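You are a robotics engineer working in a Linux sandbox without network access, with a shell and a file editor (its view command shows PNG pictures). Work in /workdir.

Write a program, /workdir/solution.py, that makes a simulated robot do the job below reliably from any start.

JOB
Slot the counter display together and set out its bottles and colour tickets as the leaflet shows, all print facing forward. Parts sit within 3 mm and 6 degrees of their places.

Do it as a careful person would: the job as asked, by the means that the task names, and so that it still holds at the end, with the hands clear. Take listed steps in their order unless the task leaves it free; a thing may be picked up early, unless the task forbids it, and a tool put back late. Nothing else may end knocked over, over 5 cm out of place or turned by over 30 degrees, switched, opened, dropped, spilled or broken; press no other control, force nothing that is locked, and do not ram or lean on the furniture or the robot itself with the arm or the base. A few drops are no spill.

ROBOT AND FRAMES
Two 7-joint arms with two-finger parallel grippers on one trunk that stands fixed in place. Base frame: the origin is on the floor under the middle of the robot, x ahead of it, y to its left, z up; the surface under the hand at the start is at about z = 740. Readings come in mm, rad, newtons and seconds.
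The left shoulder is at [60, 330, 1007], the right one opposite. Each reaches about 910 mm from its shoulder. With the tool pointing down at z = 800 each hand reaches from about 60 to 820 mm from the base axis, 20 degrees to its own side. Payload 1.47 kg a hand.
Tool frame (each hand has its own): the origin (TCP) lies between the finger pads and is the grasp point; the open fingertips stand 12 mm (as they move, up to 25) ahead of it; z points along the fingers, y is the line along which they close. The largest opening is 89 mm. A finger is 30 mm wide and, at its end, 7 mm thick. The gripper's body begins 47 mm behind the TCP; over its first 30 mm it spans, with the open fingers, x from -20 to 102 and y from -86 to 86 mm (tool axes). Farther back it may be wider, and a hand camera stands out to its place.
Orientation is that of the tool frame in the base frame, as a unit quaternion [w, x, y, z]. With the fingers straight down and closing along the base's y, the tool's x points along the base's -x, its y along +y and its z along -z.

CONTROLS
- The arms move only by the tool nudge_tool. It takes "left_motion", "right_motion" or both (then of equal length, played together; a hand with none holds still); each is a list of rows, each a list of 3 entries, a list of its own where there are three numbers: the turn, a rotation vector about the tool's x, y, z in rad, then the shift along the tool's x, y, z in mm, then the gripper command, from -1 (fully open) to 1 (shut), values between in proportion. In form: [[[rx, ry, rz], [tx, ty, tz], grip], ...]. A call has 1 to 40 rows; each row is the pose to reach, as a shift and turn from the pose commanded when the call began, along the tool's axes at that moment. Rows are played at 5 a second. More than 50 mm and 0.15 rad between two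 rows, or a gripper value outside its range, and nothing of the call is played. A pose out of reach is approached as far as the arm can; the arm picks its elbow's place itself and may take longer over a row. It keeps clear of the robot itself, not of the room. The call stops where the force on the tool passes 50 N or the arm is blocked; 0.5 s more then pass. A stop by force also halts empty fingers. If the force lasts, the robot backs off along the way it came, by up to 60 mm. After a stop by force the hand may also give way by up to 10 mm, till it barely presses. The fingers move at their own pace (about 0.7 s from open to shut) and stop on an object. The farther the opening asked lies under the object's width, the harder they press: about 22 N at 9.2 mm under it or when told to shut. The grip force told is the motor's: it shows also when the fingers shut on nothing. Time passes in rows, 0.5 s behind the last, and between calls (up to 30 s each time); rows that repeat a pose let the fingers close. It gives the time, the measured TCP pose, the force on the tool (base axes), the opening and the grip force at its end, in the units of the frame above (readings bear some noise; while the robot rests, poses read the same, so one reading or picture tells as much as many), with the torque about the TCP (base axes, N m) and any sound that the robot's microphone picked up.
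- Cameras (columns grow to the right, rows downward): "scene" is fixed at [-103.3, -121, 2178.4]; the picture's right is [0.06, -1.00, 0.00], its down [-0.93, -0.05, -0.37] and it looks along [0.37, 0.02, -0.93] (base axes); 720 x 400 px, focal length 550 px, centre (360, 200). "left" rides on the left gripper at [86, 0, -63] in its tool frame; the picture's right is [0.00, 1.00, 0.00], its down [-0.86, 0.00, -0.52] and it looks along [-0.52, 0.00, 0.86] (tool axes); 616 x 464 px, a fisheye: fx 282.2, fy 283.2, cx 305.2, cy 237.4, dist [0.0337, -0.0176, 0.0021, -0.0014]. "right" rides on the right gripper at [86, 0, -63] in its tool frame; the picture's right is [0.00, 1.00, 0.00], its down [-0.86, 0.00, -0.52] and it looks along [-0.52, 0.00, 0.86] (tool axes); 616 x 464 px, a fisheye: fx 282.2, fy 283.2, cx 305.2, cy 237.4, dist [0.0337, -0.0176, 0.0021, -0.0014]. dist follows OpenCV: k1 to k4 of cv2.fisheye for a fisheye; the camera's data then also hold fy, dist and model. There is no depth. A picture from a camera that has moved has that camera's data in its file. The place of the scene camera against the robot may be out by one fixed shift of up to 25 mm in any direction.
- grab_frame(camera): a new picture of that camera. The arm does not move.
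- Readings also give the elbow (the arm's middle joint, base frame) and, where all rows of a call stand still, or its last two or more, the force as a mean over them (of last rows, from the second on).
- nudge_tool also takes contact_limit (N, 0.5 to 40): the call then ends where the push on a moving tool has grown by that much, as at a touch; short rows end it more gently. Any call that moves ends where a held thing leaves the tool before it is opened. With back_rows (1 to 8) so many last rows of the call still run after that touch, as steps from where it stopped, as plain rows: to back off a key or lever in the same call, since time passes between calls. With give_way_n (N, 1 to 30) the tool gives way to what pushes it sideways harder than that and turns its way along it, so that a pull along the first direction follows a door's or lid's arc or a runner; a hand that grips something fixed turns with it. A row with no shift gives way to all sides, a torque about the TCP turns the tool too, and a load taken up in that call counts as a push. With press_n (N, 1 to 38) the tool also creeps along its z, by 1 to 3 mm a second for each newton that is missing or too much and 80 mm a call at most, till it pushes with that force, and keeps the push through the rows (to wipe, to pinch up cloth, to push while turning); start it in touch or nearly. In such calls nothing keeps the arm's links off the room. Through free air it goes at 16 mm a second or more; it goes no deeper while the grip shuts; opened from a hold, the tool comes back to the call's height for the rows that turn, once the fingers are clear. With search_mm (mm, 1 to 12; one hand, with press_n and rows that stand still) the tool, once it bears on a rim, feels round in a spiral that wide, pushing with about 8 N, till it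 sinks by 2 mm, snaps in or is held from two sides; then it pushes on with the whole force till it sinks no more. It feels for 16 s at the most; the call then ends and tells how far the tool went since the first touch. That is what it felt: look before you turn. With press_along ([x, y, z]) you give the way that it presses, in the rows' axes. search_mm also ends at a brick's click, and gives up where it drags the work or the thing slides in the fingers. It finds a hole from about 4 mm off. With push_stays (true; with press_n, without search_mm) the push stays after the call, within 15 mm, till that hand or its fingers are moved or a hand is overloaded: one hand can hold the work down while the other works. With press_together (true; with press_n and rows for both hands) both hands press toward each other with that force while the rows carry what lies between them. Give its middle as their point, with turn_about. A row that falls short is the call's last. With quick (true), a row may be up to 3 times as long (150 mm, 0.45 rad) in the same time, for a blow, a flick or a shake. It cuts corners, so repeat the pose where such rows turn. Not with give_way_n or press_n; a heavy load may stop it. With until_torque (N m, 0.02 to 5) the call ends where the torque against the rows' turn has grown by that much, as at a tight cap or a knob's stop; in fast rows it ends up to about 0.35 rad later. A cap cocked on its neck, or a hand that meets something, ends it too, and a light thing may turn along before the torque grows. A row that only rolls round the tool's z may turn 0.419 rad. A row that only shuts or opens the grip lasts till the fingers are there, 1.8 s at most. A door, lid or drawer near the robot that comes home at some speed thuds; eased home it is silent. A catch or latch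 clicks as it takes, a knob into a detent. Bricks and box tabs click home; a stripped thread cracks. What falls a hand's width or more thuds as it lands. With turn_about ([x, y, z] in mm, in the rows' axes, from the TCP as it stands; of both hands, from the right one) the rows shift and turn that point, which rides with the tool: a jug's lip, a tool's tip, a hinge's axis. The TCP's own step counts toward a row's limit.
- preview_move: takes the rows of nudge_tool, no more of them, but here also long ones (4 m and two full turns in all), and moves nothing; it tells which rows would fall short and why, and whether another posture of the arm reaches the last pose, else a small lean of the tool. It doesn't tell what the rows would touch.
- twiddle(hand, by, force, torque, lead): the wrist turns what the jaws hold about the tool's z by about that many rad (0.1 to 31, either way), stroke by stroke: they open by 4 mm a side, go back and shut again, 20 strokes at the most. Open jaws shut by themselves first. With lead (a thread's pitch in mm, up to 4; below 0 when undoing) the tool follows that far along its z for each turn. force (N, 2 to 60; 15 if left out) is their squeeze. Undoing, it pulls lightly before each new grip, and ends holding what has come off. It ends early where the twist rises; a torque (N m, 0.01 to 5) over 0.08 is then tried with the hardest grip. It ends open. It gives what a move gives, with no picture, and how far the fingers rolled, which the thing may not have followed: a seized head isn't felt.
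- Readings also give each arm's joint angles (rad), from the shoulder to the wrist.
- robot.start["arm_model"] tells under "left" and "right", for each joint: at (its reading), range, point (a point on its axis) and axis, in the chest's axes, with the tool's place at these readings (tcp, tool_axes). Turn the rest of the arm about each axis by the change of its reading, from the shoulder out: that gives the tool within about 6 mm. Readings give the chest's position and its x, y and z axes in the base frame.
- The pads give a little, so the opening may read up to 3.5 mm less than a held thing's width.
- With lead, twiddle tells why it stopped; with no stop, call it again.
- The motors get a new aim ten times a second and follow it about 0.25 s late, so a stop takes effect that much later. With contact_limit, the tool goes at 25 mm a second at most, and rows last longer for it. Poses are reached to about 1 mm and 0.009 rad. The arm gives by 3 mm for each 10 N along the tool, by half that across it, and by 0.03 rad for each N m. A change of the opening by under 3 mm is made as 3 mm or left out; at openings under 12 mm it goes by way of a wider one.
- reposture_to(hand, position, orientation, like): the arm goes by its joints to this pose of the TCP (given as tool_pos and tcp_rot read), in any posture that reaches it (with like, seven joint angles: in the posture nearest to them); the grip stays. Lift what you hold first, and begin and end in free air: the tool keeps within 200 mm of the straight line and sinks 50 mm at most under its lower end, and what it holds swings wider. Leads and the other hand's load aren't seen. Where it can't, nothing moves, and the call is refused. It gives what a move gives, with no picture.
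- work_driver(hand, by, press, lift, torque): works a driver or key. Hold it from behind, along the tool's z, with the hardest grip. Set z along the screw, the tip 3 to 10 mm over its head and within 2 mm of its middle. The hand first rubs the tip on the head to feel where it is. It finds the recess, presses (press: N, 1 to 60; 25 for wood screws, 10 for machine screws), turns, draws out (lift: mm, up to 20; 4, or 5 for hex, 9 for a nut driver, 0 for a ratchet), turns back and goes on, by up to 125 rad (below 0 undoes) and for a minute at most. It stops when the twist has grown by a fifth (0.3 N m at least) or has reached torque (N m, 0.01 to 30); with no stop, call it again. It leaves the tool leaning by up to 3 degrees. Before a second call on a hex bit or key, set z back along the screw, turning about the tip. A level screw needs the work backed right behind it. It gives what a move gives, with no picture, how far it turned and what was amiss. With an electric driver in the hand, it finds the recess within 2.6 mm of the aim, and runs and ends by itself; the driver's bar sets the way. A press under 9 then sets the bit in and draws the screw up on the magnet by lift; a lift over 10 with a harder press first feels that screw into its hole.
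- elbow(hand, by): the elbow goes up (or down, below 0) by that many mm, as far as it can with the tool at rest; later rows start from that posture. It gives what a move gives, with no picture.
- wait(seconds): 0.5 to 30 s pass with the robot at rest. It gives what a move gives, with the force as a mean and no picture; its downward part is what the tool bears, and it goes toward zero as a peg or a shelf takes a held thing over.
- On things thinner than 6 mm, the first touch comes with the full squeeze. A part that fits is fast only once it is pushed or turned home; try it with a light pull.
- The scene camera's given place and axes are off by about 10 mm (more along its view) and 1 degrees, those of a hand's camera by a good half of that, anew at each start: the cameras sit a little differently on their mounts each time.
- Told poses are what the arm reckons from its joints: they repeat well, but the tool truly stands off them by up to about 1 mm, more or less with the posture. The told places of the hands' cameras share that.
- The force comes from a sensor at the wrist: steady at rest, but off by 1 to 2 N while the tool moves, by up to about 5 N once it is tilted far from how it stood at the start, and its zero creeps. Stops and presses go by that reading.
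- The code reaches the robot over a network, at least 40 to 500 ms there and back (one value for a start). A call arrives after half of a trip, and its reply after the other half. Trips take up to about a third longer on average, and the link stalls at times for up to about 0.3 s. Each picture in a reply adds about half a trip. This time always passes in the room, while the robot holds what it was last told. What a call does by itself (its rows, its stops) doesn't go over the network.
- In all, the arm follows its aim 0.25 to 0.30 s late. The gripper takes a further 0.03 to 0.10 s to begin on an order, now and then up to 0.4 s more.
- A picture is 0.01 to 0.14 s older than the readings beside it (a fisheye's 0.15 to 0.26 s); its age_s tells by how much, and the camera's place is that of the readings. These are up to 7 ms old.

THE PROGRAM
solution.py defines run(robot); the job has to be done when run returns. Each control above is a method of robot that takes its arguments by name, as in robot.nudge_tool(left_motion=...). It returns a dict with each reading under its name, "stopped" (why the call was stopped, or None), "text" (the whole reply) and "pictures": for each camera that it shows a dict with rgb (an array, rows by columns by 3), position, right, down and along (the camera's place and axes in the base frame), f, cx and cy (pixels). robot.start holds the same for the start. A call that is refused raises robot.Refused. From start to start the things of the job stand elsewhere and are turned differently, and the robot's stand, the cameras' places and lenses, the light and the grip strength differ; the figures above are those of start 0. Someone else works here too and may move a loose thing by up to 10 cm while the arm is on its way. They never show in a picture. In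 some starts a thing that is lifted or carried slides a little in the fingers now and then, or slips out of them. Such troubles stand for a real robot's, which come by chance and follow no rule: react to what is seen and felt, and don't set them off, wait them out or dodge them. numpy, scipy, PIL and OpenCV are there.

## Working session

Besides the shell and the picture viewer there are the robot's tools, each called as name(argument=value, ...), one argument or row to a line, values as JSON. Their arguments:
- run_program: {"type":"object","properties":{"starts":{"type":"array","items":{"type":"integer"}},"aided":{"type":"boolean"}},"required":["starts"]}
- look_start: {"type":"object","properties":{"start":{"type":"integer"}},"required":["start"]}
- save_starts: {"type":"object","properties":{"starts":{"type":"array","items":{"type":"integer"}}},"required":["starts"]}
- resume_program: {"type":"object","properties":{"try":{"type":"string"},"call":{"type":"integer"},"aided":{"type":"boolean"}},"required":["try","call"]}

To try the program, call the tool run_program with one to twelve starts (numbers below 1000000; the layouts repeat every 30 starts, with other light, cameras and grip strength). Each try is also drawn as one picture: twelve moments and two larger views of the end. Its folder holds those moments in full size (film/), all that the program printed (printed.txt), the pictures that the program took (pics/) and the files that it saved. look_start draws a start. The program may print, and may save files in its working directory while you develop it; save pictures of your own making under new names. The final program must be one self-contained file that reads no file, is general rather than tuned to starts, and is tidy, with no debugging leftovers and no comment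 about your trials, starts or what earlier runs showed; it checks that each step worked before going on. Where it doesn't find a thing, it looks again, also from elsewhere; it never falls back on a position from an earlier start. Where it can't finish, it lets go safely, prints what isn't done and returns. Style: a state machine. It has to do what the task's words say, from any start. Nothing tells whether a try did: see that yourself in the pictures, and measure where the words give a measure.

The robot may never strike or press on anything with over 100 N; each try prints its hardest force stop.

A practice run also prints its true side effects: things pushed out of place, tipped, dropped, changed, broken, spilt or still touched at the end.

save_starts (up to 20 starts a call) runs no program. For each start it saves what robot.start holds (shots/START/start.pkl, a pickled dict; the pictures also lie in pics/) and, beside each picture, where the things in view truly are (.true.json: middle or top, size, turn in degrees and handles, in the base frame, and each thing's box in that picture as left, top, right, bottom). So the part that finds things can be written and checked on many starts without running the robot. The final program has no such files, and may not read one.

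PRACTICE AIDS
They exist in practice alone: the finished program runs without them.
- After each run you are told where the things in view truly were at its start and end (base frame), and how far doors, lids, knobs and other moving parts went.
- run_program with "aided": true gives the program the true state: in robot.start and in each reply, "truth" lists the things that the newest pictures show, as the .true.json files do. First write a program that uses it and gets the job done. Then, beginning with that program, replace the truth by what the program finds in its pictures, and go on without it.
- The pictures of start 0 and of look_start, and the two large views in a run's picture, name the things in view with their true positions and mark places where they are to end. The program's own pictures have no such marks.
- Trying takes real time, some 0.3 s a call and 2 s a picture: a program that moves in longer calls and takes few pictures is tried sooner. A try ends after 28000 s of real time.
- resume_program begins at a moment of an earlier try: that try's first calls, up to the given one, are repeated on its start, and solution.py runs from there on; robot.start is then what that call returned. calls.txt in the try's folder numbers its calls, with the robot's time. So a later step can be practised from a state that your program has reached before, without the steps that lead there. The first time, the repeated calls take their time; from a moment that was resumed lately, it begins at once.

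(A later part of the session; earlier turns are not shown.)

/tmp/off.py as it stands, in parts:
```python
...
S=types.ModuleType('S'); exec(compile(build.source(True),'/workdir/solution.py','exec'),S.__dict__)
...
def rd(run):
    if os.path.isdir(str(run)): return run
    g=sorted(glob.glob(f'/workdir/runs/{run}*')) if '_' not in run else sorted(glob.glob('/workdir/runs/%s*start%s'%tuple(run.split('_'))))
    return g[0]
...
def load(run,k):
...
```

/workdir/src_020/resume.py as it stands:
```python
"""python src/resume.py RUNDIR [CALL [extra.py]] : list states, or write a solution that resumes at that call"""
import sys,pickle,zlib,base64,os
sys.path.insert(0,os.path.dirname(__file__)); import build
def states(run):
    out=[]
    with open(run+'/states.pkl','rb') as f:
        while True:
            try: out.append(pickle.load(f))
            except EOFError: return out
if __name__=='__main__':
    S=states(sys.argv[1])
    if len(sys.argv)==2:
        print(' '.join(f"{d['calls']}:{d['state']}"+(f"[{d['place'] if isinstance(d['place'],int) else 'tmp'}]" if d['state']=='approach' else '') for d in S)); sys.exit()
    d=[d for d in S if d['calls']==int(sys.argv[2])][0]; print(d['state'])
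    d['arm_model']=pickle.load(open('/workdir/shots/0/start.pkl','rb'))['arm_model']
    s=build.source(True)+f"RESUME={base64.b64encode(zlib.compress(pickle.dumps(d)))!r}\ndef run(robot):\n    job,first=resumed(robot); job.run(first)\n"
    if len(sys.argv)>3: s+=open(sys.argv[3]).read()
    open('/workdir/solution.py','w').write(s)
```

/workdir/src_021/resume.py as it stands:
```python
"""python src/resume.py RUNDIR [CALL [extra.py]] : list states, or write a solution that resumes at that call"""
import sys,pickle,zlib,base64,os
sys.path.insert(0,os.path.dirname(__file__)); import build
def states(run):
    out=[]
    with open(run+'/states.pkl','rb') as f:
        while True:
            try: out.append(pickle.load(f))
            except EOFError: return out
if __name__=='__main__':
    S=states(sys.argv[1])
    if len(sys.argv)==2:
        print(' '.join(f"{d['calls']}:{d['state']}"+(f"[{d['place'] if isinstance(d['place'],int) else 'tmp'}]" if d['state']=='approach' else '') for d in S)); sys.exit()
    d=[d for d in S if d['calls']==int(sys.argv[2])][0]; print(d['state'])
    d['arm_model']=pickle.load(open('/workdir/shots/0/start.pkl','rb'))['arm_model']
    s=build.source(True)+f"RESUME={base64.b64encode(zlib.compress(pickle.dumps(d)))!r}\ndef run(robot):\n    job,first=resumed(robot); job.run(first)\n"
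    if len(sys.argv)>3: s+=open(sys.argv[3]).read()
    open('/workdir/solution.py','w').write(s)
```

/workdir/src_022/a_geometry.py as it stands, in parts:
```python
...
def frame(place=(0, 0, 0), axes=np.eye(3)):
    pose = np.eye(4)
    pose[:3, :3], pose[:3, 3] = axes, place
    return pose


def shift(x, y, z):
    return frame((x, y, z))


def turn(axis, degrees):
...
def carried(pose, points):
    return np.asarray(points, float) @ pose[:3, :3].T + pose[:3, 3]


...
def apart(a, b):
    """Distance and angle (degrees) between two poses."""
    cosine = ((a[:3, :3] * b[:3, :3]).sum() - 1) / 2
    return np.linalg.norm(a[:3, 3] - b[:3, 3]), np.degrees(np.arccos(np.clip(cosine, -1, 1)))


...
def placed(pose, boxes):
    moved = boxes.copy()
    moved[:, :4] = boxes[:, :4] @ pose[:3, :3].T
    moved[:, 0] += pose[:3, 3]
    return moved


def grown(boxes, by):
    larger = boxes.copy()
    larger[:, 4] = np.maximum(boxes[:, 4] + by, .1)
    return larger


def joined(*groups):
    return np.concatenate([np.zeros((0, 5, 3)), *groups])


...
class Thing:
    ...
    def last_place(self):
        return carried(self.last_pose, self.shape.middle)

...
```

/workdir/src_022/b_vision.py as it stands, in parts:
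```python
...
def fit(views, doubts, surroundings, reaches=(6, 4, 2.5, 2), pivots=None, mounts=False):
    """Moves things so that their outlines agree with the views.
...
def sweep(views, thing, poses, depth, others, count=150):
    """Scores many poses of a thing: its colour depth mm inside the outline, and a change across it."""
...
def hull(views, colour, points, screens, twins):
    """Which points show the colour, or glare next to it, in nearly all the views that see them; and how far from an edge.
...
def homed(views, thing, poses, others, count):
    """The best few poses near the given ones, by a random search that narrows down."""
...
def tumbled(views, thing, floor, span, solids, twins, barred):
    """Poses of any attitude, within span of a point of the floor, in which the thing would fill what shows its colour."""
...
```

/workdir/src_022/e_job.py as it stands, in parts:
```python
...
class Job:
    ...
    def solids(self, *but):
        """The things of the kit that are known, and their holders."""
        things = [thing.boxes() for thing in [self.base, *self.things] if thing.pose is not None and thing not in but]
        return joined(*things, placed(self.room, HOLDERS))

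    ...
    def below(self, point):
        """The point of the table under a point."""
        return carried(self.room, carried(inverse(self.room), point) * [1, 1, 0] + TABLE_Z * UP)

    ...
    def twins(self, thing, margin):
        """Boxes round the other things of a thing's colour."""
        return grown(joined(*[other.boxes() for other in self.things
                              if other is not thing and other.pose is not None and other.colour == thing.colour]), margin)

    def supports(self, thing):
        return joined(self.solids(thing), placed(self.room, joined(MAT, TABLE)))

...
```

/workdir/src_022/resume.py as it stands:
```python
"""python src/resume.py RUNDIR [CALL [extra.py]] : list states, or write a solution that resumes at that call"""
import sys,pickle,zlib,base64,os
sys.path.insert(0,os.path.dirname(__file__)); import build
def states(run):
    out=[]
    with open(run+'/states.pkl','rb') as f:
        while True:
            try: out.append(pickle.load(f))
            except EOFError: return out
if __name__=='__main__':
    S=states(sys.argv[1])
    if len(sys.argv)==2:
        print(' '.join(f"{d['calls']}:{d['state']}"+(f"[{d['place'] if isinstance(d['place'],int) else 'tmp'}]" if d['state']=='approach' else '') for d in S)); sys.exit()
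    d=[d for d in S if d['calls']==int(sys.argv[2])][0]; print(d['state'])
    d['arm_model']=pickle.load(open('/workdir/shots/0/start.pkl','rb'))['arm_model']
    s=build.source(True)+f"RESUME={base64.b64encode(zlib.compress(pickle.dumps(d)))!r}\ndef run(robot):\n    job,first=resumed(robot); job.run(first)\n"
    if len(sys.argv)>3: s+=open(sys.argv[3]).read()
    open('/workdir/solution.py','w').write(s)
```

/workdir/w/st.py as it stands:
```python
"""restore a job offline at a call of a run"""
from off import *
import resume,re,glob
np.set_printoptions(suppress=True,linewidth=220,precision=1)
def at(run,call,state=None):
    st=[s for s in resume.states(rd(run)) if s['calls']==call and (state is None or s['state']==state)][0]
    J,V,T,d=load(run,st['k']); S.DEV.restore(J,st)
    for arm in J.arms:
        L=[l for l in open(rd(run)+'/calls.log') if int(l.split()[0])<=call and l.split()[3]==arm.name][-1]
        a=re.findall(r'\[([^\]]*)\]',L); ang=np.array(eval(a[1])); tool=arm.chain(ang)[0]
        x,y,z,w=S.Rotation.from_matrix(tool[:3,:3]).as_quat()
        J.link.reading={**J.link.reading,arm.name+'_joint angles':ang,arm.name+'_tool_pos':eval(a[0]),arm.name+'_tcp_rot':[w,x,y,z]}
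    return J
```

View /workdir/w/a.png

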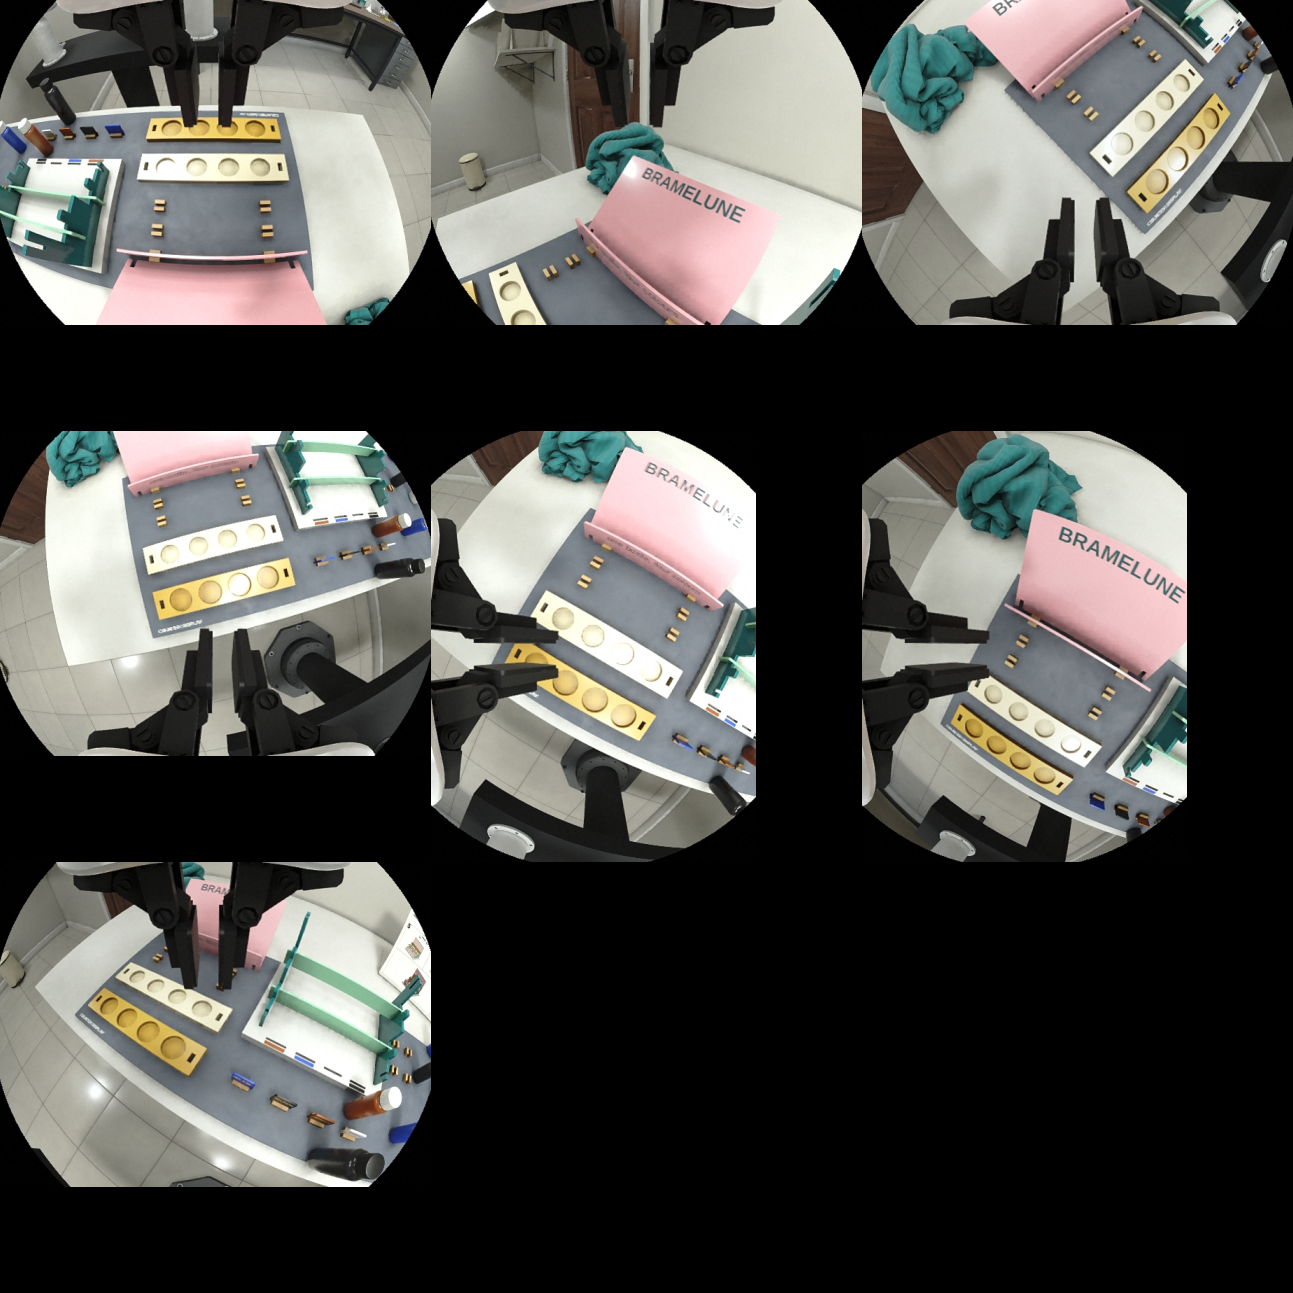

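```bash
cd /workdir/w; cat > q.py <<'E'
from st import *
import time
for k in (19,20,32):
    J,V,T,d=load('022_125',k); t=T[0]
    st=[s for s in resume.states(rd('022_125')) if s['k']<k and s['state']=='search'][-1]
    t.last_pose=st['things'][t.name]['last_pose']; J.room=st['job']['room']
    true=S.frame((809,386,805))@S.turn('y',44.5)@S.shift(0,0,-80)
    t.pose=true; print('true fit',S.fit(V,{t:S.LOOSE},J.solids)[t]); true=t.pose; t.pose=None
    others=J.solids(t)
    barred = S.joined(S.grown(others, 3), S.placed(J.room, S.LEAFLET))
    filled,within=S.hull(V,t.colour,S.carried(true,t.shape.points),S.grown(J.supports(t),-.5),J.twins(t,1.5)); print('filled',filled.mean(),within.mean())
    t0=time.time();poses=S.tumbled(V,t,J.below(t.last_place()),130,J.supports(t),J.twins(t,1.5),barred)
    mid=poses[:,:3,:3]@t.shape.middle+poses[:,:3,3]; ang=np.degrees(np.arccos(abs(poses[:,:3,0]@true[:3,0]).clip(0,1))); ang2=np.degrees(np.arccos(abs(poses[:,:3,1]@true[:3,1]).clip(0,1)))
    e=np.linalg.norm(mid-S.carried(true,t.shape.middle),axis=1)+2*ang+2*ang2
    print(len(poses),time.time()-t0,'best',np.sort(e)[:5],'first',e[:8],mid[:2])
    scr=S.joined(others,J.twins(t,3.5))
    print('sweep true',[S.sweep(V,t,true[None],dd,scr) for dd in (5,2)], 'homed',[(S.sweep(V,t,p[None],2,scr),S.apart(p,true)) for p in S.homed(V,t,poses,scr,4)])
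E
python q.py
```

```text
true fit (np.float64(197.5), 219)
filled 0.3566666666666667 0.9410061167180538
7800 2.4310147762298584 best [217.9 220.7 224.9 225.  225.7] first [278.5 280.2 275.9 282.1 275.9 278.4 280.9 289.5] [[848.4 378.4 810.8]
 [846.9 379.3 807.5]]
sweep true [array([0.6]), array([0.6])] homed [(array([0.2]), (np.float64(123.28456805495959), np.float64(111.66520604069588))), (array([0.2]), (np.float64(110.79316138987038), np.float64(93.10670478877749))), (array([0.2]), (np.float64(121.05304883334469), np.float64(95.05609613128452))), (array([0.2]), (np.float64(71.76406145214912), np.float64(177.5697484711769)))]
true fit (np.float64(188.0), 246)
filled 0.33666666666666667 1.0182546708546578
7800 2.9335644245147705 best [194.8 196.6 197.2 197.2 200. ] first [270.1 279.9 278.1 260.4 293.2 278.9 278.2 284.2] [[820.5 381.9 816.9]
 [824.7 390.7 818.4]]
sweep true [array([0.5]), array([0.4])] homed [(array([0.2]), (np.float64(98.20370286270533), np.float64(118.93782673855664))), (array([0.2]), (np.float64(100.78455377828527), np.float64(121.41071932261421))), (array([0.2]), (np.float64(108.30347660662021), np.float64(121.89007069929336))), (array([0.2]), (np.float64(97.18732036894943), np.float64(106.99659515732601)))]
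true fit (np.float64(76.0), 292)
filled 0.07627118644067797 4.513221072088296
7800 2.868844747543335 best [139.3 143.1 143.6 145.4 145.9] first [227.2 222.1 188.  226.3 218.  226.9 220.2 218.6] [[627.7 384.  754. ]
 [628.4 383.1 758.4]]
sweep true [array([0.1]), array([0.1])] homed [(array([0.5]), (np.float64(131.25813264654212), np.float64(179.14247853037517))), (array([0.5]), (np.float64(131.94330470658963), np.float64(42.44710097126711))), (array([0.4]), (np.float64(132.33035109612786), np.float64(134.58054412640013))), (array([0.4]), (np.float64(131.46858958277053), np.float64(179.90600350959065)))]
```

```bash
cd /workdir; for s in 126 132; do echo == $s; bash w/lg.sh 022_$s | grep -v "== search\|SOUND\|left the fingers" | cut -c1-170 | head -60; done
```

```text
== 126
 498 #264 TROUBLE the header sign does not go in
     [header sign: 9 contacts]
 551 #303 f22 inspect 2 0.84 header sign mv [-0.3 -0.6  0.7] [-0.  -3.1 -0.1] [-18.7 289.4 -17.3] r[-0.  -3.1 -0.1] err [ 0.9 -0.3 -0.2] tilt 3
 551 #303 misfit 0.97 3.06 header sign
     [header sign: 6 contacts]
1021 #560 NOTE harness drop tall white bottle 3 23 [-212. -299.   60.]
1344 #729 NOTE harness drop small blue bottle 5 15 [-176. -176.   88.]
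1588 #856 NOTE harness drop small black bottle 2 18 [ -79. -395.   43.]
1770 #968 NOTE harness drop amber ticket 5 44 [-172.  -31.   88.]
1856 #1004 found amber ticket [-0.85] [-176.2  -31.1  -17.4] r[  1.4 -89.8   1.6] 
1948 #1041 NOTE harness drop blue ticket 6 8 [-106.   44.   47.]
2020 #1073 found blue ticket [-0.88] [-132.2    7.3  -17. ] r[-70.6 -67.9 -70.4] 
2119 #1119 NOTE harness drop white ticket 5 8 [-122.  -61.   52.]
2120 #1120 STOP stopped in row 4 (right hand): the held thing left the tool; the commanded pose is now the measured 
2197 #1158 found white ticket [0.29, 0.28, 0.46, 0.48, -0.55] [-104.   -94.    34.9] r[ -6.1 154.7  65.9] 
2254 #1180 f77 close 9 0.51 white ticket mv [-1.1 17.2 18.1] [  -0.8  125.1 -128.4] [-102.5  -69.    35. ] r[137.1  -7.3  13.6] 
2285 #1194 f79 hover 1 0.22 white ticket mv [ 1.1 -0.   0.9] [-0.   0.4  0.1] [-83.5 -25.8   3. ] r[-0.  -7.5  0.6] 
2340 #1222 found white ticket [0.17, 0.28, 0.42, 0.47, -0.45] None
2385 #1241 f82 hover 1 0.17 white ticket mv [-0.   1.1  0. ] [-0.   3.1 -0. ] [-160.9 -104.4  -17.9] r[ 0.1  2.8 -2.1] err [ 33.  -73.3  14.9] tilt 90
2501 #1292 f84 close 9 0.46 white ticket mv [ 9.  -8.4  5. ] [-32.7 -12.8  -4.3] [-97.8 -12.5  32.8] r[146.8  -1.2   3.5] 
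2549 #1320 NOTE harness drop black ticket 6 7 [-84. -78.  42.]
2629 #1358 found black ticket [-0.73] [-131.9  -62.5  -17.2] r[-124.1   -0.1 -126.4] 
2738 #1398 STOP stopped in row 5 (right hand): the held thing left the tool; the commanded pose is now the measured 
2832 #1439 found amber ticket [0.06] None
    (x1 more)
2874 #1464 found amber ticket [-0.33] None
2908 #1486 found amber ticket [-0.58] [-85.4  69.7 -15.8] r[-25.1  58.8 159.7] 
2973 #1515 f94 close 9 0.7 amber ticket mv [ 2.   1.1 -0.8] [19.9 -2.4  7.6] [-87.3  68.4 -16.4] r[-15.7  88.4 150.7] 
3085 #1559 found amber ticket [-0.63] [ 74.  -14.5 116.1] r[ -96.8 -106.3   -2.9] 
3170 #1595 found amber ticket [0.06] None
3184 #1604 found amber ticket [-0.39] None
3217 #1626 found amber ticket [-0.63] [-87.5  90.7 -15.4] r[ 51.3 -11.6   7.7] 
3281 #1654 f100 close 9 0.8 amber ticket mv [  1.3 -15.4  -0.1] [-45.2  -3.8  -1.2] [-83.2  81.2 -26.8] r[  6.7 -16.   -0.1] 
3299 #1658 f101 hover 1 0.21 blue ticket mv [-0.3 -0.3 -1.4] [-0.4 -0.1  0.1] [-132.5    6.1  -17.3] r[-70.8 -67.7 -70.4] 
3307 #1662 NOTE back off blue ticket
3389 #1699 found blue ticket [-0.91] [-123.7   42.9  -17. ] r[-68.3 -70.3 -69. ] 
3535 #1757 NOTE no relay
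3535 #1757 TROUBLE there is no way to hand the blue ticket over
3547 #1759 NOTE no relay
3547 #1759 TROUBLE there is no way to hand the blue ticket over
3547 #1759 NOTE no relay
3547 #1759 TROUBLE there is no way to hand the blue ticket over
3547 #1759 NOTE no relay
3547 #1759 TROUBLE there is no way to hand the blue ticket over
3547 #1759 NOTE no relay
3547 #1759 TROUBLE there is no way to hand the blue ticket over
3547 #1759 NOTE no relay
3547 #1759 TROUBLE there is no way to hand the blue ticket over
3547 #1759 NOTE no relay
3547 #1759 TROUBLE there is no way to hand the blue ticket over
3547 #1759 NOTE no relay
3547 #1759 TROUBLE there is no way to hand the blue ticket over
3547 #1759 NOTE no relay
3547 #1759 TROUBLE there is no way to hand the blue ticket over
3599 #1767 END ['amber ticket', 'blue ticket', 'white ticket', 'black ticket'] troubles 19 pics 267 real 6122 MB 406
== 132
     [header sign: 6 contacts]
     [cream tier: 5 contacts]
1052 #631 NOTE harness drop tall black bottle 7 21 [  95. -326.  110.]
1107 #656 NOTE no relay
1107 #656 NOTE no grasp tall black bottle
1107 #656 NOTE no relay
1107 #656 NOTE no grasp tall black bottle
1107 #656 NOTE no relay
1107 #656 NOTE no grasp tall black bottle
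1165 #669 NOTE no relay
1165 #669 NOTE no grasp tall black bottle
1165 #669 NOTE no relay
1165 #669 NOTE no grasp tall black bottle
1224 #682 NOTE no relay
1224 #682 NOTE no grasp tall black bottle
1224 #682 NOTE no relay
1224 #682 NOTE no grasp tall black bottle
1422 #775 NOTE harness drop small white bottle 7 14 [ -21. -147.   89.]
1701 #912 NOTE no relay
1701 #912 NOTE no grasp tall black bottle
1701 #912 NOTE no relay
1701 #912 NOTE no grasp tall black bottle
1796 #937 f70 close 6 0.66 tall black bottle mv [-1.8  2.   1.4] [  1.    1.7 -43.4] [ 132.5 -377.6   -9.1] r[ 83.5  42.6 -42.3] err [-0.3  0.  -1.9] tilt 91
1796 #937 NOTE no relay
1796 #937 NOTE no grasp tall black bottle
1887 #960 NOTE harness drop amber ticket 3 9 [-172.  -32.   61.]
1968 #1005 found amber ticket [-0.8] [-174.9  -32.1  -17.7] r[-2.4  0.2 -0.2] 
2032 #1039 NOTE harness drop blue ticket 3 8 [-172.   96.   61.]
2105 #1075 found blue ticket [-0.76] [-173.    95.9  -17.4] r[ 1.   0.3 -0. ] 
2235 #1146 NOTE harness drop black ticket 3 9 [-173.   32.   60.]
2306 #1189 found black ticket [0.42, -0.6] [-173.    44.7   -1.5] r[-92.    2.4  -3.7] 
2548 #1344 NOTE no grasp blue ticket
2584 #1357 f94 held 1 0.0 black ticket mv [-0.  0.  0.] [-0. -0.  0.] 
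2584 #1357 TROUBLE the black ticket is not seen in the fingers
2587 #1360 f95 held 1 0.0 black ticket mv [-0.  0. -0.] [-0. -0.  0.] 
2619 #1384 TROUBLE the black ticket does not go in
     [black ticket: 12 contacts]
2625 #1389 f96 held 1 0.0 black ticket mv [-0.  0.  0.] [0. 0. 0.] 
2655 #1412 TROUBLE the black ticket does not go in
     [black ticket: 12 contacts]
2661 #1417 f97 held 1 0.0 black ticket mv [0. 0. 0.] [-0. -0.  0.] 
2661 #1417 TROUBLE the black ticket is not seen in the fingers
2664 #1420 f98 held 1 0.0 black ticket mv [ 0. -0. -0.] [-0.  0. -0.] 
2698 #1444 TROUBLE the black ticket does not go in
     [black ticket: 14 contacts]
2704 #1449 f99 held 1 0.0 black ticket mv [0. 0. 0.] [-0.  0.  0.] 
2738 #1473 TROUBLE the black ticket does not go in
     [black ticket: 14 contacts]
2744 #1478 f100 held 1 0.0 black ticket mv [-0. -0.  0.] [-0. -0.  0.] 
2744 #1478 TROUBLE the black ticket is not seen in the fingers
2747 #1481 f101 held 1 0.0 black ticket mv [0. 0. 0.] [ 0.  0. -0.] 
2783 #1505 TROUBLE the black ticket does not go in
     [black ticket: 16 contacts]
2790 #1511 f102 held 1 0.0 black ticket mv [ 0. -0.  0.] [-0. -0. -0.] 
2822 #1534 TROUBLE the black ticket does not go in
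     [black ticket: 15 contacts]
2840 #1542 END ['tall black bottle', 'blue ticket', 'black ticket'] troubles 14 pics 207 real 5940 MB 352
```

```bash
cd /workdir; ls; wc -l src/*.py
```

```text
__pycache__
pics
runs
shots
solution.py
src
src_016
src_017
src_018
src_019
src_020
src_021
src_022
start0
w
   339 src/a_geometry.py
   353 src/b_vision.py
     8 src/build.py
   343 src/c_arm.py
   318 src/d_plan.py
    94 src/dev.py
   883 src/e_job.py
    18 src/resume.py
  2356 total
```

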